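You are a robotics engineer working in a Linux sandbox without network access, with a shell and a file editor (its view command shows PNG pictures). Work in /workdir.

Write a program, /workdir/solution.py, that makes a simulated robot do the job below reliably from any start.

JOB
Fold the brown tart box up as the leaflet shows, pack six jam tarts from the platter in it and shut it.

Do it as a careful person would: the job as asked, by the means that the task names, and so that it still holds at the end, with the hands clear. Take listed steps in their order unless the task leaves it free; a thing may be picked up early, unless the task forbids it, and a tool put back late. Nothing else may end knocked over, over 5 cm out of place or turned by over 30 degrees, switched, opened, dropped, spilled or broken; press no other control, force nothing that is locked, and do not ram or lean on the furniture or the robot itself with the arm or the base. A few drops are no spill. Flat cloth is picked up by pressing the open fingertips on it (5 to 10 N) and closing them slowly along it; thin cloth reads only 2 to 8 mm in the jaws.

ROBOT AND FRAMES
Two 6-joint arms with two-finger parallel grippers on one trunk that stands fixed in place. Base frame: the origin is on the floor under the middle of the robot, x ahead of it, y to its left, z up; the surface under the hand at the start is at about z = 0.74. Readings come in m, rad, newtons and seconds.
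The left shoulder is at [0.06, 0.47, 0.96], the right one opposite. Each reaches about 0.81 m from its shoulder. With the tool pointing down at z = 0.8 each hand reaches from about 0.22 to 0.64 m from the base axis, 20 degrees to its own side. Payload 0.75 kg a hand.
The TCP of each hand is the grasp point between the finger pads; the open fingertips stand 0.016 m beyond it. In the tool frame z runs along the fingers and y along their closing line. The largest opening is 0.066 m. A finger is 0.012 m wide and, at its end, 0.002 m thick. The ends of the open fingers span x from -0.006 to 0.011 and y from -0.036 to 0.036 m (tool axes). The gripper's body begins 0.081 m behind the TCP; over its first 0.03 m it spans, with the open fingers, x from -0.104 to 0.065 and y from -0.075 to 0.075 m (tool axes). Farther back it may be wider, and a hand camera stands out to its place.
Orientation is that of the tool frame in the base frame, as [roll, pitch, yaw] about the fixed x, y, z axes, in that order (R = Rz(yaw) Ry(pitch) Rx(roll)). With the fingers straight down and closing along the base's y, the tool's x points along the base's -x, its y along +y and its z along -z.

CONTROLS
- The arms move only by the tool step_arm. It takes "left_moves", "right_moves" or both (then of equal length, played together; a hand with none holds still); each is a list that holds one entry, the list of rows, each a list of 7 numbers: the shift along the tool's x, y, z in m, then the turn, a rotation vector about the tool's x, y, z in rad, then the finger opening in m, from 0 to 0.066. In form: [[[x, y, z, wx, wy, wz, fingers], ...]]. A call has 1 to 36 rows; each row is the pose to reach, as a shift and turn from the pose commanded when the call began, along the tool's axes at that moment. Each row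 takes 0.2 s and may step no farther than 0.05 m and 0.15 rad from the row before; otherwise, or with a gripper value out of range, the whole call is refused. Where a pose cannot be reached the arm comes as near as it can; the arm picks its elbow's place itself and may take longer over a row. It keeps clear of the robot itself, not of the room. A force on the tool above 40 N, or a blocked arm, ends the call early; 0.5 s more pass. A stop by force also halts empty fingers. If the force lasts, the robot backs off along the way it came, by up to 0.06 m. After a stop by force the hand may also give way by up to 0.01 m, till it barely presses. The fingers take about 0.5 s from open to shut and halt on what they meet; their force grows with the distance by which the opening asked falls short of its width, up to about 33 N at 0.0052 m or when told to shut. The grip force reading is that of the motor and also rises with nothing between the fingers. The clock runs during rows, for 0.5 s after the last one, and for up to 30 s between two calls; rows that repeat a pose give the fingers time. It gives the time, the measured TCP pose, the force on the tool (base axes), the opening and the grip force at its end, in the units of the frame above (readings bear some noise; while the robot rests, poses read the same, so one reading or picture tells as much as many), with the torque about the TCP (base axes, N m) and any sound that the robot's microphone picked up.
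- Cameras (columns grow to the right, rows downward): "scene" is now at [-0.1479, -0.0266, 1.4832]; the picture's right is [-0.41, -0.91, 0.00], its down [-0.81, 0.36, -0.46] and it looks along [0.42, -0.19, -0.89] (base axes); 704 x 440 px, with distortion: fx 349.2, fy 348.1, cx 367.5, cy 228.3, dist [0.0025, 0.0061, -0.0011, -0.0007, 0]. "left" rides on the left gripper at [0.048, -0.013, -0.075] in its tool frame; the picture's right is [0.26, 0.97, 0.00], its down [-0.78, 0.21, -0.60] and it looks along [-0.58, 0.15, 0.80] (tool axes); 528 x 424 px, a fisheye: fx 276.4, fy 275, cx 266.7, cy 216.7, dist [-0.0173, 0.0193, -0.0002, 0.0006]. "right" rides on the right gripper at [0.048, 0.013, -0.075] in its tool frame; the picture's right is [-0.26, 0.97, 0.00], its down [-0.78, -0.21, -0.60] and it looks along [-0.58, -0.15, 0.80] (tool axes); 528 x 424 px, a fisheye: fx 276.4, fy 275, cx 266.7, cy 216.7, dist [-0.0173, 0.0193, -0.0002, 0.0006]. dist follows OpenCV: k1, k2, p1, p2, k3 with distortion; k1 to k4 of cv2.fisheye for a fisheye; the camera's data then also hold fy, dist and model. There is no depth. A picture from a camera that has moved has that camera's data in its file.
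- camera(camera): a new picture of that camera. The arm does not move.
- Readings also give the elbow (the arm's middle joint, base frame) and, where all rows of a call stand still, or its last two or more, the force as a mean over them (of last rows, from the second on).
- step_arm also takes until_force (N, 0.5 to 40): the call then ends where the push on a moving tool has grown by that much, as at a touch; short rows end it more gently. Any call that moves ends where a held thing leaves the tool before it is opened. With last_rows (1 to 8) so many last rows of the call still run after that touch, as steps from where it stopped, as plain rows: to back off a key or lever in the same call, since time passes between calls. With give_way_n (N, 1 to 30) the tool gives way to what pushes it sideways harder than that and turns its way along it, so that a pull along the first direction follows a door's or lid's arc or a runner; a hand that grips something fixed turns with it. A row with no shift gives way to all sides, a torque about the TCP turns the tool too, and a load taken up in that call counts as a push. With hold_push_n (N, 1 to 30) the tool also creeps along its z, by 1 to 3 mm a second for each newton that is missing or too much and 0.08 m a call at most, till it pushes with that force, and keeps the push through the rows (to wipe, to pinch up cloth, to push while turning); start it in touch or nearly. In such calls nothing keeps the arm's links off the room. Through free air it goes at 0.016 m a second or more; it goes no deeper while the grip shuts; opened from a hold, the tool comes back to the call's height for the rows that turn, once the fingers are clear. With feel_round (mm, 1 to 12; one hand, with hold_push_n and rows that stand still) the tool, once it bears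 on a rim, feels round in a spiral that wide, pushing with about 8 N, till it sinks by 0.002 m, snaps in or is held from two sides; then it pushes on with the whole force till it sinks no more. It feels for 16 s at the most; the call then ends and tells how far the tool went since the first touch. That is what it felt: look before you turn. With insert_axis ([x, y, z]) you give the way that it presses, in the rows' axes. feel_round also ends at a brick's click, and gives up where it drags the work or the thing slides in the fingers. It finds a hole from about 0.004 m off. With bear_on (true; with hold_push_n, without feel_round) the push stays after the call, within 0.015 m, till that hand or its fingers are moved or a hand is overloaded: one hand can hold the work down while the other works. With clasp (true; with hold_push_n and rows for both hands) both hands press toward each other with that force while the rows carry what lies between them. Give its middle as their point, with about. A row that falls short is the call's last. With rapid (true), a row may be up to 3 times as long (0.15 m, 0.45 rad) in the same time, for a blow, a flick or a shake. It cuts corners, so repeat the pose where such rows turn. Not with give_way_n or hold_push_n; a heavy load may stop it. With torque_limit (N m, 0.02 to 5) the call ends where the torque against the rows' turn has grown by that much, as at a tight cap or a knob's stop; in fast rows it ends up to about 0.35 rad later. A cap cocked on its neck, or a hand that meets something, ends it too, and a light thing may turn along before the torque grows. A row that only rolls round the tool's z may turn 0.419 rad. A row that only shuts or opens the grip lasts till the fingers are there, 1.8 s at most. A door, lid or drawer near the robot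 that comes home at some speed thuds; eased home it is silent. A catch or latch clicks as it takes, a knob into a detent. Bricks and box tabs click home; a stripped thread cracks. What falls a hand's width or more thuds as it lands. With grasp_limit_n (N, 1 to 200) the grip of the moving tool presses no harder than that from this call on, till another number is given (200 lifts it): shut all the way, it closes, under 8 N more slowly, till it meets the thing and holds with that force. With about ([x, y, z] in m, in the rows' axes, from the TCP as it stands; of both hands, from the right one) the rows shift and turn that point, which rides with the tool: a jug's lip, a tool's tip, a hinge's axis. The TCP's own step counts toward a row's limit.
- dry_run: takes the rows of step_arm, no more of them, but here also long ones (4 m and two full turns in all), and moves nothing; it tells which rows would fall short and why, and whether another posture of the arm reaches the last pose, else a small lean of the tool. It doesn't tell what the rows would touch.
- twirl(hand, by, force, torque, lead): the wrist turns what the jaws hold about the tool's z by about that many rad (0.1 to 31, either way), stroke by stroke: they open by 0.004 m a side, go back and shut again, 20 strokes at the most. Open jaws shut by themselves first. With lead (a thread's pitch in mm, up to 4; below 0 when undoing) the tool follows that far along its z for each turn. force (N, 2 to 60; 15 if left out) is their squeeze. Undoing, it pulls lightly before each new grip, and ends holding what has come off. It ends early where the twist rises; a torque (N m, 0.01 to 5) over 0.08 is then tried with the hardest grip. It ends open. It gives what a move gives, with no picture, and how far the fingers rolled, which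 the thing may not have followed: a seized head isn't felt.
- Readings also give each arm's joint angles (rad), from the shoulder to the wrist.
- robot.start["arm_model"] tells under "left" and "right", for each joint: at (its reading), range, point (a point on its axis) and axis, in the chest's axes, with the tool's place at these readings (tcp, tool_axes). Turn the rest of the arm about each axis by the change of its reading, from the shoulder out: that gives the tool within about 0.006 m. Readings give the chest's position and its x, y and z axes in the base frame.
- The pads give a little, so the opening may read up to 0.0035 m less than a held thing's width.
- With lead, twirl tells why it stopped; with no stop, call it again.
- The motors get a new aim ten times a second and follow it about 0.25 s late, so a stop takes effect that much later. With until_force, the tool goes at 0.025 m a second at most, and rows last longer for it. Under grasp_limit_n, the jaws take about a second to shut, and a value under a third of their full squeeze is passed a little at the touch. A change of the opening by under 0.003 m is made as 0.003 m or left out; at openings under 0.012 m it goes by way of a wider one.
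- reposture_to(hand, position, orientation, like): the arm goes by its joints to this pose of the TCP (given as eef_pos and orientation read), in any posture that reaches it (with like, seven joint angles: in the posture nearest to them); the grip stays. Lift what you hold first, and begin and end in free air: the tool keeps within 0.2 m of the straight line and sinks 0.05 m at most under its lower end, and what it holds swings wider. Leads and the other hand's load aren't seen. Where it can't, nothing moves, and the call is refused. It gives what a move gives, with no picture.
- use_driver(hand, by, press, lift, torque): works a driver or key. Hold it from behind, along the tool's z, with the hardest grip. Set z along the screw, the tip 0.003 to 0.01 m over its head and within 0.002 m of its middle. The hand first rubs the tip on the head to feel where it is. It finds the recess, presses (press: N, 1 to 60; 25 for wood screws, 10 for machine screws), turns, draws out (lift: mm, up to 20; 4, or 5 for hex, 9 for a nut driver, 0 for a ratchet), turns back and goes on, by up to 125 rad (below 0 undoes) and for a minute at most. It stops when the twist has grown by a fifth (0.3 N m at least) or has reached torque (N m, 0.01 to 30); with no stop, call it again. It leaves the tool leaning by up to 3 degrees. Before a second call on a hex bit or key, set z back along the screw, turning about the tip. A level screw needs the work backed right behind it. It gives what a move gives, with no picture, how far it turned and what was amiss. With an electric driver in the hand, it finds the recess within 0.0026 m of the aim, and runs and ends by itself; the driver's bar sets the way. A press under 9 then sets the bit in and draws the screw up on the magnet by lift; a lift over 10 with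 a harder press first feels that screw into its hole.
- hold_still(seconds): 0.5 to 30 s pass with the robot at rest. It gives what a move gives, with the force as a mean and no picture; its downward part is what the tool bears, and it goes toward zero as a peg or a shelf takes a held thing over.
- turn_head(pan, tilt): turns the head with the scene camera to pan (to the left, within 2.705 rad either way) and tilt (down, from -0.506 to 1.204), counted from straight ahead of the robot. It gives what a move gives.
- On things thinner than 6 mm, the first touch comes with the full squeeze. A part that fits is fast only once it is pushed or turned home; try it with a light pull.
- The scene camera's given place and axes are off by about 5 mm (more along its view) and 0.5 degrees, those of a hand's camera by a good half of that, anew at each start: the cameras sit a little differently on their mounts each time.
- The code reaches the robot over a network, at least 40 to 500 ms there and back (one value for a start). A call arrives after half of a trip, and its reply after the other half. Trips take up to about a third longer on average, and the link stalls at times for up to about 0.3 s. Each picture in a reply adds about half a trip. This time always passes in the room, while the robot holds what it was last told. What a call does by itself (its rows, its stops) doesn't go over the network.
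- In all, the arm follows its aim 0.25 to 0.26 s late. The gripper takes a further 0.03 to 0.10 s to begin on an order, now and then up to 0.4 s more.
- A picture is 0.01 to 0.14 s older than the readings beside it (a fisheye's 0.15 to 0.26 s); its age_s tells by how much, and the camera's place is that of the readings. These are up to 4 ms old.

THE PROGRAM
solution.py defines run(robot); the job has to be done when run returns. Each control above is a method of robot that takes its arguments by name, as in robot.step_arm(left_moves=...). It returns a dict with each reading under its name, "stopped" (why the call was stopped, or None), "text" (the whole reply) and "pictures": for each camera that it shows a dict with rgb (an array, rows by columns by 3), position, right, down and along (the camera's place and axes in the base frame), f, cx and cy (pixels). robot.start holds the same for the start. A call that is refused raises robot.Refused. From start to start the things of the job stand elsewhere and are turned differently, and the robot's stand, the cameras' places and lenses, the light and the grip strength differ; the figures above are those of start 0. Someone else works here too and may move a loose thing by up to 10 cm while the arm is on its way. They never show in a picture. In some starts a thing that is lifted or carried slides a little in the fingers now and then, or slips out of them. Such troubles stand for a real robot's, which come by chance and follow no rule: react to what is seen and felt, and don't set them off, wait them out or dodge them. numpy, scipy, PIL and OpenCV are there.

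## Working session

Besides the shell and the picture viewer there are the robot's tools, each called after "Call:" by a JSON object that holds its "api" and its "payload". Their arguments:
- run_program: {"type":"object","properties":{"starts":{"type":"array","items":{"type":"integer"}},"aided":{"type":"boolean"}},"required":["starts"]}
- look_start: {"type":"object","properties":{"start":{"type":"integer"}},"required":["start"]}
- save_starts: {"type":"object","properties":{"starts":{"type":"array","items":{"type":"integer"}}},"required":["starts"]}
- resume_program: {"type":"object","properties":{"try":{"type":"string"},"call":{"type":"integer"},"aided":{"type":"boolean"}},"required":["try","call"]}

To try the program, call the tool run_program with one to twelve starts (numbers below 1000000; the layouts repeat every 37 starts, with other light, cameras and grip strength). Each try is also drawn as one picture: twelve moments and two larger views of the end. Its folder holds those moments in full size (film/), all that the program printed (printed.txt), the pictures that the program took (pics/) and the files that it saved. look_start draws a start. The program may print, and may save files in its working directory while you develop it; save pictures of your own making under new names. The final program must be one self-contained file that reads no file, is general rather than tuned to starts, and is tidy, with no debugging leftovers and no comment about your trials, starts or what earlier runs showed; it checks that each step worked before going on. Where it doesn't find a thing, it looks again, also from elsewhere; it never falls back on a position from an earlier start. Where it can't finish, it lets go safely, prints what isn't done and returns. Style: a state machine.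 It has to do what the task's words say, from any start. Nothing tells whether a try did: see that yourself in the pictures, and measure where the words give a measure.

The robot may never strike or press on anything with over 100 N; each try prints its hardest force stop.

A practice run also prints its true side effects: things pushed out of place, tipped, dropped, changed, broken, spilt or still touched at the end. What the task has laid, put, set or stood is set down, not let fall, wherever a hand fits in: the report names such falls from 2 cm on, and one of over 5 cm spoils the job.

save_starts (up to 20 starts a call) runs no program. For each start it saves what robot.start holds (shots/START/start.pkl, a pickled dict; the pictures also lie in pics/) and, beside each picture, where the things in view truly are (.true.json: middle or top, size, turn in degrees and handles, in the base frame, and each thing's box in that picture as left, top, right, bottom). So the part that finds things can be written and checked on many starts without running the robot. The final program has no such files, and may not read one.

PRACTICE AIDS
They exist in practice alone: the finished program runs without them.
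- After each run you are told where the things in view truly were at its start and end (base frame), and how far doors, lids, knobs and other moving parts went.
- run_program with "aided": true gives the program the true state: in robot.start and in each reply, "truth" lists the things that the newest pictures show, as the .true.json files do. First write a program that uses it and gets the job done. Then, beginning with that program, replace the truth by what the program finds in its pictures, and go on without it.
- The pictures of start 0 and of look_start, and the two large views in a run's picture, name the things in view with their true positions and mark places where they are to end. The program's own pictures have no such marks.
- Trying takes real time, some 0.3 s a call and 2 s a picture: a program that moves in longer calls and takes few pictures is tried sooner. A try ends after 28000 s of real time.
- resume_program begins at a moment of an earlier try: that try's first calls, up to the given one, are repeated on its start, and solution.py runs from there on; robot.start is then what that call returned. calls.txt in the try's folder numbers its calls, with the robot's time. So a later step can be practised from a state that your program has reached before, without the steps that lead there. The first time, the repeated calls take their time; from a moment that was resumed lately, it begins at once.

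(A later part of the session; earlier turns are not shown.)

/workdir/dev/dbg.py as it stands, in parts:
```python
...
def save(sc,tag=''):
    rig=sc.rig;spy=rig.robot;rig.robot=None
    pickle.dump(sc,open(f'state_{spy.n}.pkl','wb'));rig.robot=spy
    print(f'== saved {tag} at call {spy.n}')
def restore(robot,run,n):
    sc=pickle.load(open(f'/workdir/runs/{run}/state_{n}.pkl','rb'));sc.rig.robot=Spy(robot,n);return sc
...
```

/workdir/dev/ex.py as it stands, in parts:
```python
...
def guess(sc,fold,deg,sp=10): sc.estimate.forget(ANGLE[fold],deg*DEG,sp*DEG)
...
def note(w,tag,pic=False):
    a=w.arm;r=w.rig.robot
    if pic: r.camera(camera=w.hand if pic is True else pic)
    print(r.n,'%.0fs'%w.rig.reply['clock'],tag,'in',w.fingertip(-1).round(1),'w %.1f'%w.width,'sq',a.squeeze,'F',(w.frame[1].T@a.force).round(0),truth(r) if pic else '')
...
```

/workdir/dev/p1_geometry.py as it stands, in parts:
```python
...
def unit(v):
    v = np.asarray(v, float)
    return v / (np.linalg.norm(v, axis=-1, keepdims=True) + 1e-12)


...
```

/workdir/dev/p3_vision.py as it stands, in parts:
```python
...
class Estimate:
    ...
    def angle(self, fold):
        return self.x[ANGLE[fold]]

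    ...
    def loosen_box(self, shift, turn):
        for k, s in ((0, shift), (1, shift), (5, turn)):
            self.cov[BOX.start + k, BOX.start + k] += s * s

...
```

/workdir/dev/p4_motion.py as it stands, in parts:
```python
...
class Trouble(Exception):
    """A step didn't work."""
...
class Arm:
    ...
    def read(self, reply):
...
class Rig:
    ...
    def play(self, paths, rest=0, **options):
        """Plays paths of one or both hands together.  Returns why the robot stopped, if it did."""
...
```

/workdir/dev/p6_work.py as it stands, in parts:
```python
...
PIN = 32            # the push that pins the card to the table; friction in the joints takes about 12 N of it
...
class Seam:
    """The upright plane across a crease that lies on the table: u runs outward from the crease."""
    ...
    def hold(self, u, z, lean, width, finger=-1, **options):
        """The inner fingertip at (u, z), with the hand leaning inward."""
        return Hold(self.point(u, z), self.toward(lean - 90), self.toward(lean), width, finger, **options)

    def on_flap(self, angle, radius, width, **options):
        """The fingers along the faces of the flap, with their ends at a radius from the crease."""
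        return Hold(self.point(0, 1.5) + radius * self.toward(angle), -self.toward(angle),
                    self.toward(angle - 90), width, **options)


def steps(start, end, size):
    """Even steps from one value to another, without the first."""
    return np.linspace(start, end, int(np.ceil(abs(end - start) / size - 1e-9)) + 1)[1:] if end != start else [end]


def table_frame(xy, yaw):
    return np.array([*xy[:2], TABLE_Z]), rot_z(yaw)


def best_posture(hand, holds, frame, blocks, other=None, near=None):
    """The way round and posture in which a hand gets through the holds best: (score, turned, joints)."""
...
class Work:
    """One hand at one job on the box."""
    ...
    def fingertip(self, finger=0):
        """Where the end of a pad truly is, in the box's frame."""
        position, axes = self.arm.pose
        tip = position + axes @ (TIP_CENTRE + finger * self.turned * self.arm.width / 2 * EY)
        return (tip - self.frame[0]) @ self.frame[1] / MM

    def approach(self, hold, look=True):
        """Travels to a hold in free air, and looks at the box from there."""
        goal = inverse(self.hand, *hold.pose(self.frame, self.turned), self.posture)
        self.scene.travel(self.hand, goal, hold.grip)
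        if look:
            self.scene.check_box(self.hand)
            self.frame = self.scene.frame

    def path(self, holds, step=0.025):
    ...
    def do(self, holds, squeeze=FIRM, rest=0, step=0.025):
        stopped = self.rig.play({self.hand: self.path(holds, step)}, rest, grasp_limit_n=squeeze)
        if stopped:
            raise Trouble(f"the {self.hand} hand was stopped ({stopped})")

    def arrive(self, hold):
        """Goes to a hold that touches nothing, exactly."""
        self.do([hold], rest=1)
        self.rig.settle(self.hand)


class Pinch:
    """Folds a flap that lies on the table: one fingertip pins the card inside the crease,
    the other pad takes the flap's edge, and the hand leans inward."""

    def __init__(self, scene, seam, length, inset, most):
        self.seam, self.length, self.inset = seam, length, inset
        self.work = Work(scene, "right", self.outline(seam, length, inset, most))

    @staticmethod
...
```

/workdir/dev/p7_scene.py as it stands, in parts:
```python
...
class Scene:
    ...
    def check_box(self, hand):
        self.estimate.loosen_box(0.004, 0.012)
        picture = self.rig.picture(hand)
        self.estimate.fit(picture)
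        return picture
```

```bash
cd /workdir; d=$(ls -d runs/* | tail -1); echo $d; head -42 $d/printed.txt | cut -c1-220
```

```text
runs/048_start3
0.9279868602752686 0.8229755178907722
2 0.95 325 [-0.09 -0.06  0.29  2.53 -1.29 -3.  ] [0.23 0.83 2.35] [ 441.26 -204.93  741.5 ] -6.84
2 0.97 276 [-0.51 -0.28  0.44  2.42 -1.   -3.65] [0.22 0.79 2.47] [ 441.1  -208.68  741.5 ] -6.82
2 0.93 248 [-0.48 -0.37  0.73  2.47 -1.1  -3.55] [0.69 0.7  2.6 ] [ 439.74 -209.35  741.5 ] -6.91
2 0.88 330 [-0.35 -0.4   0.59  2.46 -1.1  -3.48] [0.43 0.43 2.48] [ 439.35 -208.74  741.5 ] -6.94
== saved  at call 11
   look 13 0.95 [ 439.41 -209.02] -6.9 {} |  box=[0.439, -0.214] -7.0 tilt 0
18 31s grip in [ 114.5 -110.9    2.9] w 44.2 sq 3.1 F [-6. -6. 24.] 
20 34s top in [ 111.7 -115.3    3.5] w 0.0 sq 15.2 F [-3. -4.  7.]  box=[0.438, -0.215] -8.0 tilt 0
== saved  at call 22
   look 24 0.89 [ 441.61 -198.69] -4.3 {'far back ear': 1.8} |  box=[0.441, -0.203] -5.0 tilt 0
27 48s grip in [  92.4 -107.6    2.9] w 46.0 sq 9.3 F [ 2.  1. 18.] 
29 52s top in [  97.7 -107.3    4.8] w 0.5 sq 0.0 F [-1.  2.  8.] far back ear=5.5 far side=2.3 box=[0.444, -0.204] -5.0 tilt 0
32 57s grip in [  91.8 -107.7    3. ] w 44.5 sq 9.9 F [ 1.  0. 17.] far back ear=5.4 far side=2.5 box=[0.44, -0.204] -5.0 tilt 0
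34 61s top in [  97.1 -108.5    3.2] w 37.2 sq 10.4 F [ 6.  0. 14.] far back ear=29.1 far side=35.6 near back ear=1.2 box=[0.438, -0.203] -6.0 tilt 0
37 67s grip in [  97.5 -109.1    1.7] w 37.7 sq 9.9 F [ 8.  2. 12.] far back ear=11.9 far side=13.5 near back ear=1.2 box=[0.44, -0.205] -5.0 tilt 0
39 70s top in [  96.9 -109.1    3.8] w 37.0 sq 9.5 F [ 3.  1. 16.] far back ear=9.9 far side=58.2 back=-1.1 lid=1.0 near back ear=1.1 box=[0.439, -0.205] -6.0 tilt 0
42 76s grip in [  97.1 -109.5    1.5] w 35.5 sq 9.3 F [ 8.  2. 12.] far back ear=7.2 far side=20.0 back=-0.7 lid=0.3 near back ear=1.1 front=0.4 box=[0.436, -0.21] -3.0 tilt 0
44 80s top in [  95.5 -109.7    3.5] w 35.2 sq 10.3 F [ 2. -1. 19.] far back ear=5.7 far side=65.1 back=-0.4 lid=0.6 near back ear=1.1 box=[0.436, -0.208] -5.0 tilt 0
48 88s regrip in [ 100.3 -108.8   13.8] w 32.5 sq 18.0 F [ 3.  1. -3.] far back ear=4.6 far side=27.7 back=-0.5 near back ear=1.0 box=[0.439, -0.209] -4.0 tilt 3
50 90s clamp in [ 101.1 -107.8   22.8] w 2.0 sq 33.1 F [4. 0. 6.] far back ear=2.3 far side=89.2 near back ear=1.0 box=[0.442, -0.21] -3.0 tilt 0
52 93s 130 in [  93.9 -105.8   17.2] w 2.0 sq 32.6 F [-3. -3. 14.] far back ear=0.6 far side=130.0 near back ear=1.0 box=[0.448, -0.208] -3.0 tilt 0
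54 94s 135 in [  92.8 -105.7   16.3] w 2.0 sq 32.7 F [-2. -1. 10.] far side=135.2 near back ear=1.0 far front ear=-0.9 box=[0.449, -0.207] -4.0 tilt 0
56 96s 139 in [  92.8 -105.3   15.9] w 2.0 sq 33.3 F [-2. -1. 11.] far back ear=-0.7 far side=136.9 near back ear=1.0 far front ear=-2.9 box=[0.45, -0.207] -4.0 tilt 0
58 97s 142 in [  92.4 -105.1   15.7] w 2.5 sq 33.1 F [-0. -1. 11.] far back ear=-1.0 far side=137.4 near back ear=1.0 far front ear=-4.0 box=[0.45, -0.207] -4.0 tilt 0
   look 60 0.71 [ 444.72 -201.7 ] -3.7 {'far side': 78.8, 'far back ear': 4.2} | far back ear=6.6 far side=78.3 near back ear=1.0 far front ear=-1.1 box=[0.444, -0.207] -4.0 tilt 0
== saved  at call 60
   look 62 0.97 [ 444.46 -200.58] -3.6 {'far side': 78.7, 'far back ear': 4.3} | near back ear=1.0 far back ear=6.6 far side=78.3 near front ear=0.3 box=[0.444, -0.207] -4.0 tilt 0
66 114s grip in [-112.8  -90.4    3.1] w 58.7 sq 6.6 F [-0.  1. 15.] 
68 118s top in [-112.8  -89.8    4.3] w 55.0 sq 4.3 F [-1. -2. 20.] near back ear=47.7 far back ear=6.6 near front ear=0.3 far side=78.2 box=[0.444, -0.208] -4.0 tilt 0
== saved  at call 70
   look 72 0.97 [ 444.39 -202.26] -3.8 {'far side': 78.7, 'far back ear': 4.3, 'near back ear': 21.3} | near back ear=21.9 far back ear=6.6 near front ear=0.3 far side=78.2 box=[0.443, -0.207] -4.0 tilt 0
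76 132s grip in [ -92.6 -106.8    3.1] w 45.5 sq 10.1 F [-1. -1. 18.] 
78 136s top in [ -97.7 -106.6    4.7] w 37.5 sq 6.8 F [-7. -1. 17.] near back ear=33.2 near side=41.9 far back ear=6.6 far side=78.1 near front ear=0.3 box=[0.445, -0.206] -4.0 tilt 0
81 141s grip in [-110.2 -105.9    1.2] w 37.0 sq 9.3 F [-10.   1.  25.] near back ear=25.3 near side=8.9 back=-0.5 lid=-0.3 far back ear=6.6 near front ear=0.3 far side=78.1 box=[0.435, -0.207] -5.0 tilt 2
83 145s top in [-102.3 -104.7    2.8] w 36.0 sq 9.6 F [-11.  -2.  23.] near back ear=25.7 near side=50.6 far back ear=6.6 far side=78.0 near front ear=0.3 box=[0.444, -0.206] -5.0 tilt 0
86 151s grip in [-103.8 -103.9    1.5] w 36.0 sq 9.7 F [-8.  4. 19.] near back ear=26.2 near side=9.4 back=-0.5 far back ear=6.6 near front ear=0.3 far side=78.0 box=[0.444, -0.209] -7.0 tilt 2
88 154s top in [-100.3 -103.7    3.3] w 35.7 sq 9.5 F [-10.  -3.  24.] near back ear=25.4 back=-1.0 near side=53.5 lid=0.9 far back ear=6.6 far side=78.0 near front ear=0.3 box=[0.446, -0.206] -5.0 tilt 0
91 160s grip in [-100.5 -103.8    1.8] w 36.0 sq 9.5 F [-6.  2. 18.] near back ear=27.0 near side=9.8 back=-0.7 near wing=0.4 lid=0.3 far back ear=6.7 near front ear=0.3 far side=77.9 box=[0.449, -0.211] -8.0 tilt 2
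93 163s top in [ -99.7 -104.6    3.5] w 35.7 sq 10.1 F [-9. -3. 24.] near back ear=26.4 back=-1.1 near side=52.7 near wing=0.4 lid=0.9 far back ear=6.7 far side=77.9 near front ear=0.3 box=[0.449, -0.209] -7.0 tilt 0
97 171s regrip in [ -99.2 -107.8   11.6] w 35.0 sq 31.8 F [ 2.  1. -2.] near back ear=26.7 near side=15.5 back=-2.5 near wing=0.7 lid=-1.2 far back ear=6.7 far side=77.7 box=[0.455, -0.224] -11.0 tilt 2
99 173s clamp in [ -79.9 -107.1   11.6] w 35.0 sq 31.4 F [-2. -1.  0.] near back ear=26.8 near side=15.6 back=-2.4 near wing=0.7 lid=-1.2 far back ear=6.7 far side=77.7 box=[0.474, -0.225] -11.0 tilt 2
```

```bash
cd /workdir
python - <<'E'
s=open('dev/p6_work.py').read()
s=s[:s.index("class Pinch:")].rstrip()+"\n"
open('dev/p6_work.py','w').write(s)
E
cat > dev/ops.py <<'E'
from ex import *
def pinch_outline(seam,length,inset,most):
    width=min(66,length+inset+5)
    return [seam.hold(-inset,z,lean,width) for z,lean in ((70,0),(3.5,-3),(3.5,most/2),(3.5,most))]
def pinch(sc,seam,length,angle,inset,most,squeeze,gap=1.2,late=4):
    w=Work(sc,'right',pinch_outline(seam,length,inset,most))
    span=inset+length*np.cos(angle*DEG)+1.5*np.sin(angle*DEG);wide=min(66,span+5);lean=(gap-3)/wide/DEG
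    def pinned(lean,width,grip=None,push=PIN,z=3.5): return seam.hold(-inset,z,lean,width,grip=grip,push=push)
    w.approach(pinned(0,wide,push=0,z=70));w.arrive(pinned(lean,wide,push=0,z=7))
    w.do([pinned(lean,wide,push=0,z=4)]+[pinned(lean,wide)]*3+[pinned(lean,span,span-8)]*6,squeeze);note(w,'grip span %.1f'%span)
    held=w.width
    w.do([pinned(a,held,held-9) for a in steps(lean,16,3.5)],squeeze);note(w,'16',True);held=w.width
    w.do([pinned(a,held-(a-16)*.13,held-12) for a in steps(16,most,4)],late,rest=1);note(w,'top',True);held=w.width
    w.do([pinned(a,held,held-9) for a in steps(most,most-22,6)]+[pinned(most-22,x) for x in np.linspace(held,wide,3)[1:]]+[pinned(most-22,wide,push=PIN/2),pinned(most-22,wide,push=0,z=6),pinned(most-22,wide,push=0,z=65)],late,rest=1)
def lift_ear(sc,s):
    n='far' if s>0 else 'near'
    pinch(sc,Seam(s*114,-EAR_Y,-EY),51.4,0,8,38,5);guess(sc,n+' back ear',18,6);sc.check_box('right')
def fold_over(sc,seam,length,angle,most):
    wide=length*np.cos(angle*DEG)+14
    w=Work(sc,'right',[seam.hold(-3,70,0,wide),seam.hold(-3,5,0,wide),seam.on_flap(115,20,3),seam.on_flap(most,15,3)])
    w.approach(seam.hold(-3,70,0,wide));w.arrive(seam.hold(-3,5.5,0,wide))
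    edge=length*np.cos(angle*DEG);depth=length*np.sin(angle*DEG)-4;r=length-depth-4
    w.do([seam.hold(-3+1.5*t,5.5+(r-5.5)*t*t,0,wide+(3-wide)*t,grip=max(0,wide+(-3-wide)*t)) for t in np.linspace(0,1,9)[1:]],rest=2);note(w,'clamp r %.1f'%r,True)
    r=w.fingertip()[2]-1.5-7
    w.do([seam.on_flap(a,r,3,grip=0) for a in steps(90,most-6,5)],rest=1);note(w,'most-6',True)
    w.do([seam.on_flap(a,r,3,grip=0) for a in steps(most-6,most,2)],rest=1);note(w,'most',True)
    w.do([seam.on_flap(a,r+5,3,grip=0) for a in steps(most,82,6.5)]+[seam.on_flap(82,r+5,22)]*3+[seam.on_flap(82,75,22)],rest=1)
def raise_side(sc,s):
    n='far' if s>0 else 'near';e=sc.estimate
    for k in range(3):
        ang=e.angle(n+' side')/DEG
        if ang>29: break
        if ang<8: pinch(sc,Seam(s*SIDE_X,-107,s*EX),41.6,ang,12,38,10)
        else: pinch(sc,Seam(s*SIDE_X,-70,s*EX),43.5,ang,12,40,10)
        guess(sc,n+' side',ang+18,9);guess(sc,n+' back ear',e.angle(n+' back ear')/DEG,5);e.loosen_box(.006,.02);sc.check_box('right');save(sc)
    fold_over(sc,Seam(s*SIDE_X,-98,s*EX),43.5,e.angle(n+' side')/DEG,146)
    guess(sc,n+' side',80,5);guess(sc,n+' back ear',10,7);sc.estimate.loosen_box(.008,.03);sc.check_box('right')
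E
cat > solution.py <<'E'
import sys;sys.path.insert(0,'/workdir/dev')
from ops import *
def run(robot):
    sc=restore(robot,'048_start3',11)
    for s in (1,-1):
        lift_ear(sc,s);save(sc);raise_side(sc,s);save(sc)
E
```

```text
(no output)
```

Call:
{"api": "resume_program", "payload": {"try": "048_start3", "call": 11, "aided": true}}

```text
start 3: the program crashed; ended at 151 s after 86 calls; force stops 0; side effects: tart box right back ear is still touched; picture: runs/049_start3/film.png
truly, at the start (base frame, m): brown tart box middle [0.439, -0.214, 0.742], turned 173.0 degrees; jam tart middle [0.573, 0.11, 0.761], turned 18.0 degrees; brown tart box inside top [0.438, -0.215, 0.743], turned 173.0 degrees; jam tart middle [0.577, 0.196, 0.761], turned 42.0 degrees; jam tart middle [0.566, 0.018, 0.761], turned 32.0 degrees; jam tart middle [0.491, 0.204, 0.761], turned 78.0 degrees; jam tart middle [0.486, 0.11, 0.761], turned 1.0 degrees; jam tart middle [0.483, 0.027, 0.761], turned 43.0 degrees; brown tart box front wall middle [0.454, -0.091, 0.742], turned to -0.1 degrees (shut 90.0, open 0.0); brown tart box right front ear middle [0.338, -0.074, 0.742], turned to 0.0 degrees (shut 90.0, open 0.0); brown tart box wall top middle [0.458, -0.067, 0.742], turned to -0.0 degrees (shut 90.0, open 0.0); brown tart box right side middle [0.321, -0.198, 0.742], turned to 0.0 degrees (shut 90.0, open 0.0); brown tart box inner wall middle [0.461, -0.042, 0.742], turned to -0.0 degrees (shut 90.0, open 0.0); brown tart box left front ear middle [0.572, -0.104, 0.742], turned to 0.0 degrees (shut 90.0, open 0.0); brown tart box left side middle [0.556, -0.229, 0.742], turned to 0.0 degrees (shut 90.0, open 0.0); platter middle [0.529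, 0.111, 0.745], turned -3.0 degrees
truly, at the end (base frame, m): brown tart box middle [0.425, -0.214, 0.742], turned 172.0 degrees; jam tart middle [0.573, 0.11, 0.761], turned 18.0 degrees; brown tart box inside top [0.425, -0.215, 0.744], turned 172.0 degrees; jam tart middle [0.577, 0.196, 0.761], turned 41.0 degrees; jam tart middle [0.566, 0.019, 0.761], turned 32.0 degrees; jam tart middle [0.491, 0.204, 0.761], turned 78.0 degrees; jam tart middle [0.486, 0.111, 0.761], turned 1.0 degrees; jam tart middle [0.483, 0.027, 0.761], turned 43.0 degrees; brown tart box right back ear middle [0.293, -0.318, 0.753], turned to 17.3 degrees (shut 90.0, open 0.0); brown tart box back wall middle [0.408, -0.336, 0.742], turned to -0.2 degrees (shut 90.0, open 0.0); brown tart box right side middle [0.308, -0.198, 0.746], turned to 8.9 degrees (shut 90.0, open 0.0); brown tart box right lid wing middle [0.284, -0.441, 0.743], turned to 0.0 degrees (shut 90.0, open 0.0); brown tart box lid middle [0.392, -0.453, 0.742], turned to 0.0 degrees (shut 90.0, open 0.0); brown tart box left back ear middle [0.507, -0.349, 0.763], turned to 3.2 degrees (shut 90.0, open 0.0); brown tart box right front ear middle [0.325, -0.074, 0.746], turned to 0.2 degrees (shut 90.0, open 0.0); brown tart box left side middle [0.525, -0.228, 0.763], turned to 77.1 degrees (shut 90.0, open 0.0)
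truly, parts that move: brown tart box front wall turns from 90 (shut) to 0 (open) degrees: -0.1 at the start, -0.1 to 0.2 on the way, 0.2 at the end; brown tart box right front ear turns from 90 (shut) to 0 (open) degrees: 0 at the start, 0 to 0.2 on the way, 0.2 at the end; brown tart box wall top turns from 90 (shut) to 0 (open) degrees: -0 at the start, -0 to -0 on the way, -0 at the end; brown tart box right side turns from 90 (shut) to 0 (open) degrees: 0 at the start, 0 to 36.8 on the way, 8.9 at the end; brown tart box inner wall turns from 90 (shut) to 0 (open) degrees: -0 at the start, -0 to -0 on the way, -0 at the end; brown tart box left front ear turns from 90 (shut) to 0 (open) degrees: 0 at the start, -6.8 to 0 on the way, -1.1 at the end; brown tart box left side turns from 90 (shut) to 0 (open) degrees: 0 at the start, -0.1 to 139.4 on the way, 77.1 at the end; brown tart box back wall turns from 90 (shut) to 0 (open) degrees: 0 at the start, -0.2 to 0.2 on the way, -0.2 at the end
0.9 far back ear=3.2 far side=77.4 box=[0.415, -0.217] -8.0 tilt 0
82 128s top in [-115.9  -93.7    3.8] w 52.0 sq 1.7 F [-5. -7. 25.] near back ear=44.9 far back ear=3.2 far side=77.4 box=[0.415, -0.217] -8.0 tilt 0
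   look 84 0.92 [ 417.41 -208.84] -7.6 {'far side': 79.3, 'far back ear': 10.4, 'near back ear': 19.2} | near back ear=19.7 far back ear=3.2 far side=77.4 box=[0.416, -0.215] -8.0 tilt 0
== saved  at call 84
   look 86 0.97 [ 418.32 -210.09] -7.5 {'far side': 79.3, 'far back ear': 10.4, 'near back ear': 19.1} | near back ear=19.7 far back ear=3.2 far side=77.4 box=[0.416, -0.215] -8.0 tilt 0
92 145s grip span 53.6 in [ -84.8 -107.4    2.7] w 54.0 sq 9.0 F [-2.  0. 14.] 
94 147s 16 in [ -85.1 -107.3    3.2] w 52.7 sq 8.0 F [-2. -1. 16.] near back ear=33.8 near side=16.5 far back ear=3.2 far side=77.4 box=[0.415, -0.215] -8.0 tilt 0
96 149s top in [ -87.5 -107.7    3.6] w 47.3 sq 6.9 F [-6. -2. 19.] near back ear=41.1 near side=36.6 far back ear=3.2 far side=77.4 box=[0.416, -0.215] -8.0 tilt 0
   ! 97 step_arm ['stopped in row 4 (right hand): the held thing left the tool; the commanded pose is now the measured one']
Traceback (most recent call last):
  File "solution.py", line 6, in run
    lift_ear(sc,s);save(sc);raise_side(sc,s);save(sc)
                            ~~~~~~~~~~^^^^^^
  File "/workdir/dev/ops.py", line 33, in raise_side
    if ang<8: pinch(sc,Seam(s*SIDE_X,-107,s*EX),41.6,ang,12,38,10)
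              ~~~~~^^^^^^^^^^^^^^^^^^^^^^^^^^^^^^^^^^^^^^^^^^^^^^^
  File "/workdir/dev/ops.py", line 14, in pinch
    w.do([pinned(a,held,held-9) for a in steps(most,most-22,6)]+[pinned(most-22,x) for x in np.linspace(held,wide,3)[1:]]+[pinned(most-22,wide,push=PIN/2),pinned(most-22,wide,push=0,z=6),pinned(most-22,wide,push=0,z=65)],late,rest=1)
    ~~~~^^^^^^^^^^^^^^^^^^^^^^^^^^^^^^^^^^^^^^^^^^^^^^^^^^^^^^^^^^^^^^^^^^^^^^^^^^^^^^^^^^^^^^^^^^^^^^^^^^^^^^^^^^^^^^^^^^^^^^^^^^^^^^^^^^^^^^^^^^^^^^^^^^^^^^^^^^^^^^^^^^^^^^^^^^^^^^^^^^^^^^^^^^^^^^^^^^^^^^^^^^^^^^^^^^^^^^^^^^^^^^^^^
  File "/workdir/dev/p6_work.py", line 127, in do
    raise Trouble(f"the {self.hand} hand was stopped ({stopped})")
lib.Trouble: the right hand was stopped (stopped in row 4 (right hand): the held thing left the tool; the commanded pose is now the measured one)
```

```bash
cd /workdir; d=$(ls -d runs/* | tail -1); echo $d; head -32 $d/printed.txt | cut -c1-250
```

```text
runs/049_start3
   look 13 0.96 [ 439.51 -209.55] -6.9 {} |  box=[0.439, -0.214] -7.0 tilt 0
16 29s grip span 59.4 in [114.1 -89.4   2.9] w 58.3 sq 3.7 F [-2. -1. 15.] 
18 31s 16 in [114.5 -90.4   3.5] w 56.0 sq 7.6 F [-2. -1. 16.] far back ear=20.2 box=[0.439, -0.214] -7.0 tilt 0
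20 34s top in [114.6 -92.7   3.9] w 51.5 sq 3.6 F [-4. -3. 19.] far back ear=43.0 box=[0.438, -0.213] -7.0 tilt 0
   look 22 0.98 [ 440.22 -208.59] -6.8 {'far back ear': 19.7} | far back ear=18.9 box=[0.439, -0.213] -7.0 tilt 0
== saved  at call 22
   look 24 0.88 [ 439.3  -208.55] -6.7 {'far back ear': 19.1} | far back ear=18.9 box=[0.439, -0.213] -7.0 tilt 0
27 47s grip span 53.6 in [  82.7 -108.     2.8] w 55.0 sq 9.4 F [ 2. -0. 19.] 
29 49s 16 in [  85.5 -108.1    3.1] w 51.0 sq 8.8 F [ 1.  1. 17.] far back ear=34.6 far side=10.7 box=[0.438, -0.213] -7.0 tilt 0
31 52s top in [  89.5 -108.8    3.9] w 37.0 sq 0.1 F [ 2.  1. 14.] far back ear=17.9 far side=2.6 box=[0.435, -0.213] -8.0 tilt 0
   look 33 0.89 [ 433.91 -208.13] -7.0 {'far side': 3.6, 'far back ear': 16.7} | far back ear=17.9 far side=2.6 box=[0.433, -0.214] -7.0 tilt 0
== saved  at call 33
   look 35 0.90 [ 434.51 -208.11] -7.0 {'far side': 3.6, 'far back ear': 16.7} | far back ear=17.9 far side=2.6 box=[0.433, -0.214] -7.0 tilt 0
41 67s grip span 53.6 in [  84.7 -105.5    2.9] w 52.2 sq 9.7 F [ 3.  1. 19.] 
43 69s 16 in [  84.7 -105.4    3.3] w 50.8 sq 9.1 F [ 2.  2. 16.] far back ear=23.9 far side=24.8 box=[0.433, -0.214] -7.0 tilt 0
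45 71s top in [  87.4 -105.     4.2] w 45.2 sq 3.1 F [ 1.  1. 16.] far back ear=34.8 far side=44.1 near back ear=1.2 box=[0.432, -0.214] -8.0 tilt 0
   look 47 0.92 [ 422.76 -208.58] -6.9 {'far side': 20.4, 'far back ear': 16.9} | far back ear=18.1 far side=19.5 near back ear=1.2 box=[0.422, -0.214] -7.0 tilt 0
== saved  at call 47
   look 49 0.92 [ 423.1  -208.61] -6.8 {'far side': 20.4, 'far back ear': 17.2} | far back ear=18.1 far side=19.5 near back ear=1.2 box=[0.422, -0.214] -7.0 tilt 0
53 84s grip span 53.3 in [ 82.1 -70.9   3.1] w 53.2 sq 9.0 F [ 1.  0. 18.] 
55 86s 16 in [ 82.2 -70.8   3.3] w 50.3 sq 8.8 F [-1. -1. 22.] far back ear=18.1 far side=44.1 near back ear=1.2 box=[0.422, -0.214] -7.0 tilt 0
57 89s top in [ 87.6 -70.6   4.3] w 41.8 sq 3.0 F [ 2. -0. 16.] far back ear=18.1 far side=67.7 near back ear=1.2 box=[0.42, -0.214] -7.0 tilt 0
   look 59 0.83 [ 411.72 -208.55] -7.1 {'far side': 35.4, 'far back ear': 17.7} | far back ear=18.1 far side=34.1 near back ear=1.1 box=[0.411, -0.214] -7.0 tilt 0
== saved  at call 59
   look 61 0.81 [ 411.92 -209.24] -7.0 {'far side': 35.3, 'far back ear': 17.5} | far back ear=18.1 far side=34.1 near back ear=1.1 box=[0.411, -0.214] -7.0 tilt 0
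68 104s clamp r 18.3 in [ 95.5 -97.6  25. ] w 2.7 sq 32.7 F [2. 0. 4.] far back ear=1.7 far side=85.1 near back ear=1.1 box=[0.407, -0.214] -7.0 tilt 0
70 107s most-6 in [ 85.3 -94.8  16.9] w 2.5 sq 33.7 F [-3. -1. 10.] far back ear=-3.3 far side=137.6 near back ear=1.1 far front ear=-3.2 box=[0.419, -0.213] -8.0 tilt 0
72 109s most in [ 85.1 -94.9  16.3] w 3.2 sq 32.5 F [ 1. -0.  8.] far back ear=-5.8 far side=139.4 near back ear=1.1 far front ear=-6.8 box=[0.419, -0.212] -8.0 tilt 0
   look 74 0.54 [ 426.55 -215.26] -9.0 {'far side': 79.9, 'far back ear': 10.0} | far back ear=3.2 far side=77.5 far front ear=-1.1 near back ear=1.1 box=[0.415, -0.216] -8.0 tilt 0
== saved  at call 74
   look 76 0.97 [ 416.83 -210.6 ] -7.5 {'far side': 79.6, 'far back ear': 10.2} | near back ear=1.1 far back ear=3.2 far side=77.5 box=[0.415, -0.216] -8.0 tilt 0
78 123s grip span 59.4 in [-115.9  -92.4    2.9] w 57.0 sq 5.1 F [-1. -2. 17.] 
```

```bash
cd /workdir; python - <<'E'
s=open('dev/p6_work.py').read()
s=s.replace('''        stopped = self.rig.play({self.hand: self.path(holds, step)}, rest, grasp_limit_n=squeeze)
        if stopped:
            raise Trouble(f"the {self.hand} hand was stopped ({stopped})")
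''','''        """Goes through the holds.  Returns False if it stopped because a held thing left the fingers."""
        stopped = self.rig.play({self.hand: self.path(holds, step)}, rest, grasp_limit_n=squeeze)
        if stopped and "left the tool" not in stopped:
            raise Trouble(f"the {self.hand} hand was stopped ({stopped})")
        return not stopped
''')
open('dev/p6_work.py','w').write(s)
s=open('dev/ops.py').read()
a=s.index("    w.do([pinned(a,held,held-9) for a in steps(lean,16");b=s.index("def lift_ear")
s=s[:a]+'''    ok=w.do([pinned(a,held-max(a,0)*.08,held-11) for a in steps(lean,24,3.5)],squeeze);note(w,'24',True);held=w.width;lean=24
    if ok:
        ok=w.do([pinned(a,held-(a-24)*.15,held-12) for a in steps(24,most,4)],late,rest=1);note(w,'top',True);held=w.width;lean=most
    if ok:
        inset=-(w.fingertip(-1)-seam.origin)@seam.out
        w.do([pinned(a,held,held-9) for a in steps(most,most-20,6)],late);lean=most-20
    w.do([pinned(lean,held+3,push=PIN/2),pinned(lean,held+6,push=0,z=6),pinned(lean,min(66,held+12),push=0,z=15),pinned(lean,min(66,held+12),push=0,z=65)],late,rest=1)
'''+s[b:]
s=s.replace("late=4","late=5").replace("s*SIDE_X,-107","s*SIDE_X,-106").replace("/DEG,146)","/DEG,137)")
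s+='''
def corner_hold(sx,sy,tip,lean,z=3.5,push=PIN,pin=(30,-30)):
    reach=np.array([-sx*(tip[0]-pin[0]),sy*(tip[1]-pin[1]),0.])
    return Seam(sx*(SIDE_X-pin[0]),sy*(EAR_Y+pin[1]),unit(reach)).hold(0,z,lean,min(66,np.linalg.norm(reach)),push=push)
SWEEP=[((-24,7),4),((-17,16),4),((-9,23),4),((0,27),4),((9,27),4),((17,23),5),((24,16),5),((29,8),6),((32,0),7),((34,-7),8),((35,-13),9),((35,-18),10),((34,-22),11)]
def sweep_ear(sc,sx,sy):
    n=('far' if sx>0 else 'near')+(' front ear' if sy>0 else ' back ear')
    H=[corner_hold(sx,sy,*s) for s in SWEEP]
    w=Work(sc,'right',[corner_hold(sx,sy,*SWEEP[0],z=80)]+H[::3])
    w.approach(corner_hold(sx,sy,*SWEEP[0],z=80,push=0));w.arrive(corner_hold(sx,sy,*SWEEP[0],z=8,push=0));note(w,'in',True)
    w.do([corner_hold(sx,sy,*SWEEP[0],z=4,push=0),H[0]]+H[:7]);note(w,'mid',True)
    w.do(H[7:],rest=2);note(w,'end',True)
    last=((27,30),5)
    w.do([corner_hold(sx,sy,*s) for s in (((33,-10),9),((31,4),7),((29,18),6),last)]+[corner_hold(sx,sy,*last,push=PIN/2),corner_hold(sx,sy,*last,z=6,push=0),corner_hold(sx,sy,*last,z=80,push=0)],rest=1)
    guess(sc,n,68,8);sc.estimate.loosen_box(.005,.02);sc.check_box('right')
'''
open('dev/ops.py','w').write(s)
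E
cat > solution.py <<'E'
import sys;sys.path.insert(0,'/workdir/dev')
from ops import *
def run(robot):
    sc=restore(robot,'049_start3',84)
    raise_side(sc,-1);save(sc)
    for sx,sy in ((-1,-1),(-1,1),(1,1),(1,-1)):
        sweep_ear(sc,sx,sy);save(sc)
E
python -c "
import sys;sys.path.insert(0,'dev')
from ops import *
fr=table_frame([.43,-.21],-7*DEG)
for sx,sy in ((-1,-1),(-1,1),(1,1),(1,-1)):
    H=[corner_hold(sx,sy,*s) for s in SWEEP]
    print(best_posture('right',[corner_hold(sx,sy,*SWEEP[0],z=80)]+H[::3],fr,[SHOULDER_PLATE]))
"
```

```text
(np.float64(0.6225748949388922), -1, array([0.59, 0.2 , 2.11, 0.01, 0.89, 1.68]))
(np.float64(0.6398540857136403), 1, array([ 0.86,  0.53,  1.57,  0.08,  1.04, -0.03]))
(np.float64(0.5422347394753086), 1, array([ 0.61,  0.89,  0.89, -0.01,  1.29,  1.71]))
(np.float64(0.6376188785599565), -1, array([ 0.38,  0.57,  1.49, -0.07,  1.05, -0.44]))
```

Call:
{"api": "resume_program", "payload": {"try": "049_start3", "call": 84, "aided": true}}

```text
start 3: the program ran to its end; ended at 250 s after 81 calls; force stops 0; side effects: none; picture: runs/050_start3/film.png
truly, at the start (base frame, m): brown tart box middle [0.439, -0.214, 0.742], turned 173.0 degrees; jam tart middle [0.573, 0.11, 0.761], turned 18.0 degrees; brown tart box inside top [0.438, -0.215, 0.743], turned 173.0 degrees; jam tart middle [0.577, 0.196, 0.761], turned 42.0 degrees; jam tart middle [0.566, 0.018, 0.761], turned 32.0 degrees; jam tart middle [0.491, 0.204, 0.761], turned 78.0 degrees; jam tart middle [0.486, 0.11, 0.761], turned 1.0 degrees; jam tart middle [0.483, 0.027, 0.761], turned 43.0 degrees; brown tart box front wall middle [0.454, -0.091, 0.742], turned to -0.1 degrees (shut 90.0, open 0.0); brown tart box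 right front ear middle [0.338, -0.074, 0.742], turned to 0.0 degrees (shut 90.0, open 0.0); brown tart box wall top middle [0.458, -0.067, 0.742], turned to -0.0 degrees (shut 90.0, open 0.0); brown tart box right side middle [0.321, -0.198, 0.742], turned to 0.0 degrees (shut 90.0, open 0.0); brown tart box inner wall middle [0.461, -0.042, 0.742], turned to -0.0 degrees (shut 90.0, open 0.0); brown tart box left front ear middle [0.572, -0.104, 0.742], turned to 0.0 degrees (shut 90.0, open 0.0); brown tart box left side middle [0.556, -0.229, 0.742], turned to 0.0 degrees (shut 90.0, open 0.0); platter middle [0.529, 0.111, 0.745], turned -3.0 degrees
truly, at the end (base frame, m): brown tart box middle [0.431, -0.219, 0.742], turned 172.0 degrees; jam tart middle [0.574, 0.112, 0.761], turned 18.0 degrees; brown tart box inside top [0.43, -0.221, 0.743], turned 172.0 degrees; jam tart middle [0.579, 0.198, 0.761], turned 41.0 degrees; jam tart middle [0.566, 0.021, 0.761], turned 31.0 degrees; jam tart middle [0.492, 0.207, 0.761], turned 77.0 degrees; jam tart middle [0.487, 0.114, 0.761], turned 1.0 degrees; jam tart middle [0.483, 0.03, 0.761], turned 43.0 degrees; brown tart box left back ear middle [0.495, -0.336, 0.768], turned to 68.7 degrees (shut 90.0, open 0.0); brown tart box back wall middle [0.413, -0.341, 0.741], turned to -0.0 degrees (shut 90.0, open 0.0); brown tart box left side middle [0.531, -0.233, 0.763], turned to 75.8 degrees (shut 90.0, open 0.0); brown tart box right back ear middle [0.333, -0.316, 0.769], turned to 62.0 degrees (shut 90.0, open 0.0); brown tart box left lid wing middle [0.504, -0.476, 0.742], turned to 0.1 degrees (shut 90.0, open 0.0); brown tart box lid middle [0.397, -0.458, 0.741], turned to -0.0 degrees (shut 90.0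, open 0.0); brown tart box right side middle [0.328, -0.204, 0.762], turned to 72.0 degrees (shut 90.0, open 0.0); brown tart box left front ear middle [0.522, -0.122, 0.768], turned to 67.3 degrees (shut 90.0, open 0.0)
truly, parts that move: brown tart box front wall turns from 90 (shut) to 0 (open) degrees: -0.1 at the start, -0.1 to 0.2 on the way, 0.1 at the end; brown tart box right front ear turns from 90 (shut) to 0 (open) degrees: 0 at the start, -0.9 to 127.2 on the way, 66.8 at the end; brown tart box wall top turns from 90 (shut) to 0 (open) degrees: -0 at the start, -0 to -0 on the way, 0 at the end; brown tart box right side turns from 90 (shut) to 0 (open) degrees: 0 at the start, 0 to 135 on the way, 72 at the end; brown tart box inner wall turns from 90 (shut) to 0 (open) degrees: -0 at the start, -0 to -0 on the way, 0 at the end; brown tart box left front ear turns from 90 (shut) to 0 (open) degrees: 0 at the start, -6.8 to 126.9 on the way, 67.3 at the end; brown tart box left side turns from 90 (shut) to 0 (open) degrees: 0 at the start, -0.1 to 139.4 on the way, 75.8 at the end; brown tart box lid turns from 90 (shut) to 0 (open) degrees: 0 at the start, -0.1 to 0 on the way, -0 at the end
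ide': 78.7, 'far back ear': 10.4, 'near side': 69.9, 'near front ear': 64.5, 'near back ear': 62.4} | near front ear=67.0 near side=72.0 far front ear=-1.0 far side=77.1 near back ear=62.2 box=[0.426, -0.215] -8.0 tilt 0
== saved  at call 143
   look 145 0.67 [ 428.2  -210.06] -7.7 {'far side': 78.3, 'far back ear': 10.7, 'near side': 70.0, 'near front ear': 64.7, 'near back ear': 62.4} | far front ear=-1.0 far side=77.1 near front ear=67.0 far back ear=3.2 near side=72.0 box=[0.426, -0.215] -8.0 tilt 0
149 225s in in [66.1 68.1  8.5] w 66.0 sq 0.0 F [-0.  1. -2.] far front ear=-1.0 far side=77.1 near front ear=67.0 far back ear=3.2 near side=72.0 box=[0.426, -0.215] -8.0 tilt 0
151 228s mid in [66.  70.   3.6] w 46.0 sq 0.2 F [ 3.  2. 19.] far front ear=67.3 far side=88.3 near front ear=67.0 near side=72.0 far back ear=3.2 box=[0.428, -0.214] -8.0 tilt 0
153 231s end in [64.6 74.   3.6] w 7.5 sq 0.1 F [ 1.  3. 16.] far front ear=126.9 far side=78.9 near front ear=66.9 near side=72.0 far back ear=3.2 box=[0.428, -0.213] -8.0 tilt 0
   look 155 0.78 [ 431.4 -217.5] -6.8 {'far side': 78.4, 'far front ear': 66.7, 'far back ear': 10.4, 'near side': 70.0, 'near front ear': 64.7, 'near back ear': 62.4} | far front ear=67.5 far side=75.9 near front ear=66.8 near side=72.0 far back ear=3.2 box=[0.427, -0.221] -8.0 tilt 0
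== saved  at call 155
   look 157 0.58 [ 428.92 -216.89] -7.9 {'far side': 78.3, 'far front ear': 66.8, 'far back ear': 10.4, 'near side': 70.0, 'near front ear': 64.7, 'near back ear': 62.4} | far back ear=3.2 far side=75.9 near back ear=62.1 far front ear=67.5 near side=72.0 box=[0.427, -0.221] -8.0 tilt 0
159 240s in in [ 65.8 -67.7   7.7] w 66.0 sq 0.1 F [1. 0. 1.] far back ear=3.2 far side=75.9 near back ear=62.1 far front ear=67.5 near side=72.0 box=[0.427, -0.221] -8.0 tilt 0
161 243s mid in [ 64.5 -67.6   3. ] w 46.0 sq 0.0 F [-3. -0. 18.] far back ear=70.3 far side=84.4 near back ear=62.1 near side=72.0 far front ear=67.5 box=[0.428, -0.223] -8.0 tilt 0
163 246s end in [ 64.6 -71.6   3.2] w 8.0 sq 0.3 F [-4. -3. 19.] far back ear=130.1 far side=81.2 near back ear=62.1 far front ear=67.4 near side=72.0 box=[0.428, -0.225] -9.0 tilt 0
   look 165 0.83 [ 433.13 -214.06] -7.7 {'far side': 78.3, 'far front ear': 66.8, 'far back ear': 67.4, 'near side': 70.0, 'near front ear': 64.7, 'near back ear': 62.4} | far back ear=68.7 far side=75.8 near back ear=62.0 near side=72.0 far front ear=67.3 box=[0.431, -0.219] -8.0 tilt 0
== saved  at call 165
```

```bash
cd /workdir; d=$(ls -d runs/* | tail -1); echo $d; head -36 $d/printed.txt | cut -c1-270
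```

```text
runs/050_start3
   look 86 0.99 [ 418.33 -210.2 ] -7.6 {'far side': 79.2, 'far back ear': 10.6, 'near back ear': 19.0} | near back ear=19.7 far back ear=3.2 far side=77.4 box=[0.416, -0.215] -8.0 tilt 0
92 144s grip span 53.6 in [ -86.7 -107.1    2.6] w 52.0 sq 9.5 F [-1. -3. 16.] 
94 147s 24 in [ -86.3 -107.1    3.3] w 50.0 sq 9.6 F [-4. -3. 21.] near back ear=33.0 near side=25.8 far back ear=3.2 far side=77.4 box=[0.416, -0.214] -8.0 tilt 0
96 149s top in [ -88.8 -106.7    3.6] w 45.7 sq 7.6 F [-7. -2. 20.] near back ear=33.6 near side=40.3 far back ear=3.2 far side=77.4 box=[0.416, -0.214] -8.0 tilt 0
   look 99 0.93 [ 423.59 -209.12] -7.3 {'far side': 79.2, 'far back ear': 10.6, 'near side': 16.5, 'near back ear': 18.6} | near back ear=19.4 near side=15.6 far back ear=3.2 far side=77.3 box=[0.422, -0.214] -8.0 tilt 0
== saved  at call 99
   look 101 0.92 [ 423.81 -208.2 ] -7.4 {'far side': 79.5, 'far back ear': 10.0, 'near side': 16.6, 'near back ear': 18.4} | near back ear=19.4 near side=15.6 far back ear=3.2 far side=77.3 box=[0.422, -0.214] -8.0 tilt 0
103 160s grip span 54.1 in [-86.7 -71.9   2.7] w 51.7 sq 10.1 F [-2. -3. 18.] 
105 162s 24 in [-86.1 -72.    3.5] w 48.3 sq 8.5 F [-4. -5. 20.] near back ear=19.4 near side=48.2 far back ear=3.2 far side=77.3 box=[0.422, -0.214] -8.0 tilt 0
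107 164s top in [-88.3 -71.9   3.8] w 43.2 sq 3.2 F [-6. -4. 23.] near back ear=19.4 near side=66.5 far back ear=3.2 far side=77.3 box=[0.422, -0.214] -8.0 tilt 0
   look 110 0.96 [ 426.41 -207.12] -7.3 {'far side': 79.5, 'far back ear': 10.0, 'near side': 35.2, 'near back ear': 17.9} | near back ear=19.4 near side=33.1 far back ear=3.2 far side=77.3 box=[0.425, -0.213] -8.0 tilt 0
== saved  at call 110
   look 112 0.91 [ 426.49 -206.93] -7.4 {'far side': 79.5, 'far back ear': 10.0, 'near side': 34.5, 'near back ear': 18.5} | near back ear=19.4 near side=33.1 far back ear=3.2 far side=77.3 box=[0.425, -0.213] -8.0 tilt 0
115 176s clamp r 18.4 in [-90.1 -93.8  24.5] w 2.5 sq 33.4 F [-1. -1.  1.] near back ear=1.9 near side=86.1 far back ear=3.2 far side=77.2 box=[0.434, -0.213] -9.0 tilt 0
117 179s most-6 in [-78.7 -95.6  18.5] w 2.2 sq 33.0 F [ 3. -1. 10.] near back ear=0.6 near side=129.4 far back ear=3.2 far side=77.2 box=[0.429, -0.213] -8.0 tilt 0
119 180s most in [-77.8 -95.8  16.8] w 2.2 sq 33.5 F [ 3.  0. 10.] near back ear=-0.3 near side=135.0 far back ear=3.2 far side=77.2 near front ear=-0.7 box=[0.428, -0.213] -8.0 tilt 0
   look 121 0.85 [ 427.26 -208.22] -7.2 {'far side': 79.5, 'far back ear': 9.8, 'near side': 70.8, 'near back ear': 9.9} | near back ear=8.2 near side=73.1 far back ear=3.2 near front ear=-0.9 far side=77.1 box=[0.426, -0.214] -8.0 tilt 0
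== saved  at call 121
   look 123 0.78 [ 428.53 -207.44] -7.3 {'far side': 79.3, 'far back ear': 10.0, 'near side': 70.6, 'near back ear': 9.3} | near back ear=8.2 near side=73.1 far back ear=3.2 far side=77.1 near front ear=-0.9 box=[0.426, -0.214] -8.0 tilt 0
126 191s in in [-66.7 -68.1   8. ] w 65.8 sq 0.0 F [ 1.  1. -3.] near back ear=8.2 near side=73.1 far back ear=3.2 far side=77.1 near front ear=-0.9 box=[0.426, -0.214] -8.0 tilt 0
128 194s mid in [-68.5 -74.5   2.9] w 45.7 sq 0.0 F [-5. -7. 22.] near back ear=66.1 near side=77.1 far back ear=3.2 far side=77.1 near front ear=-0.9 box=[0.426, -0.215] -8.0 tilt 0
130 197s end in [-65.8 -78.8   3.3] w 8.0 sq 0.1 F [-4. -7. 22.] near back ear=118.8 near side=74.9 far back ear=3.2 far side=77.1 near front ear=-0.9 box=[0.426, -0.217] -8.0 tilt 0
   look 132 0.85 [ 428.27 -204.15] -7.7 {'far side': 79.2, 'far back ear': 9.9, 'near side': 70.2, 'near back ear': 62.2} | near back ear=62.4 near side=71.5 far back ear=3.2 far side=77.1 near front ear=-0.9 box=[0.428, -0.209] -8.0 tilt 0
== saved  at call 132
   look 134 0.87 [ 426.92 -203.27] -8.2 {'far side': 79.1, 'far back ear': 10.0, 'near side': 70.0, 'near back ear': 62.3} | near front ear=-0.9 near side=71.5 near back ear=62.4 far front ear=-1.0 far side=77.1 box=[0.428, -0.209] -8.0 tilt 0
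137 207s in in [-66.4  68.5   7.9] w 65.5 sq 0.1 F [ 2.  3. -2.] near front ear=-0.9 near side=71.5 far front ear=-1.0 near back ear=62.4 far side=77.1 box=[0.428, -0.209] -8.0 tilt 0
139 211s mid in [-67.8  68.8   3.8] w 46.5 sq 0.0 F [ 2.  1. 19.] near front ear=68.0 near side=84.3 far front ear=-1.0 far side=77.1 near back ear=62.4 box=[0.428, -0.209] -8.0 tilt 0
141 213s end in [-67.   71.1   3.9] w 9.0 sq 0.1 F [ 1.  3. 17.] near front ear=127.2 near side=74.8 far front ear=-1.0 far side=77.1 near back ear=62.3 box=[0.428, -0.208] -8.0 tilt 0
   look 143 0.84 [ 427.06 -209.52] -7.6 {'far side': 78.7, 'far back ear': 10.4, 'near side': 69.9, 'near front ear': 64.5, 'near back ear': 62.4} | near front ear=67.0 near side=72.0 far front ear=-1.0 far side=77.1 near back ear=62.2 box=[0.426, -0.215] -8.0 tilt 0
== saved  at call 143
   look 145 0.67 [ 428.2  -210.06] -7.7 {'far side': 78.3, 'far back ear': 10.7, 'near side': 70.0, 'near front ear': 64.7, 'near back ear': 62.4} | far front ear=-1.0 far side=77.1 near front ear=67.0 far back ear=3.2 near side=72.0 box=[0.426, -0.215] -8.0 tilt 0
149 225s in in [66.1 68.1  8.5] w 66.0 sq 0.0 F [-0.  1. -2.] far front ear=-1.0 far side=77.1 near front ear=67.0 far back ear=3.2 near side=72.0 box=[0.426, -0.215] -8.0 tilt 0
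151 228s mid in [66.  70.   3.6] w 46.0 sq 0.2 F [ 3.  2. 19.] far front ear=67.3 far side=88.3 near front ear=67.0 near side=72.0 far back ear=3.2 box=[0.428, -0.214] -8.0 tilt 0
153 231s end in [64.6 74.   3.6] w 7.5 sq 0.1 F [ 1.  3. 16.] far front ear=126.9 far side=78.9 near front ear=66.9 near side=72.0 far back ear=3.2 box=[0.428, -0.213] -8.0 tilt 0
   look 155 0.78 [ 431.4 -217.5] -6.8 {'far side': 78.4, 'far front ear': 66.7, 'far back ear': 10.4, 'near side': 70.0, 'near front ear': 64.7, 'near back ear': 62.4} | far front ear=67.5 far side=75.9 near front ear=66.8 near side=72.0 far back ear=3.2 box=[0.427, -0.
== saved  at call 155
```

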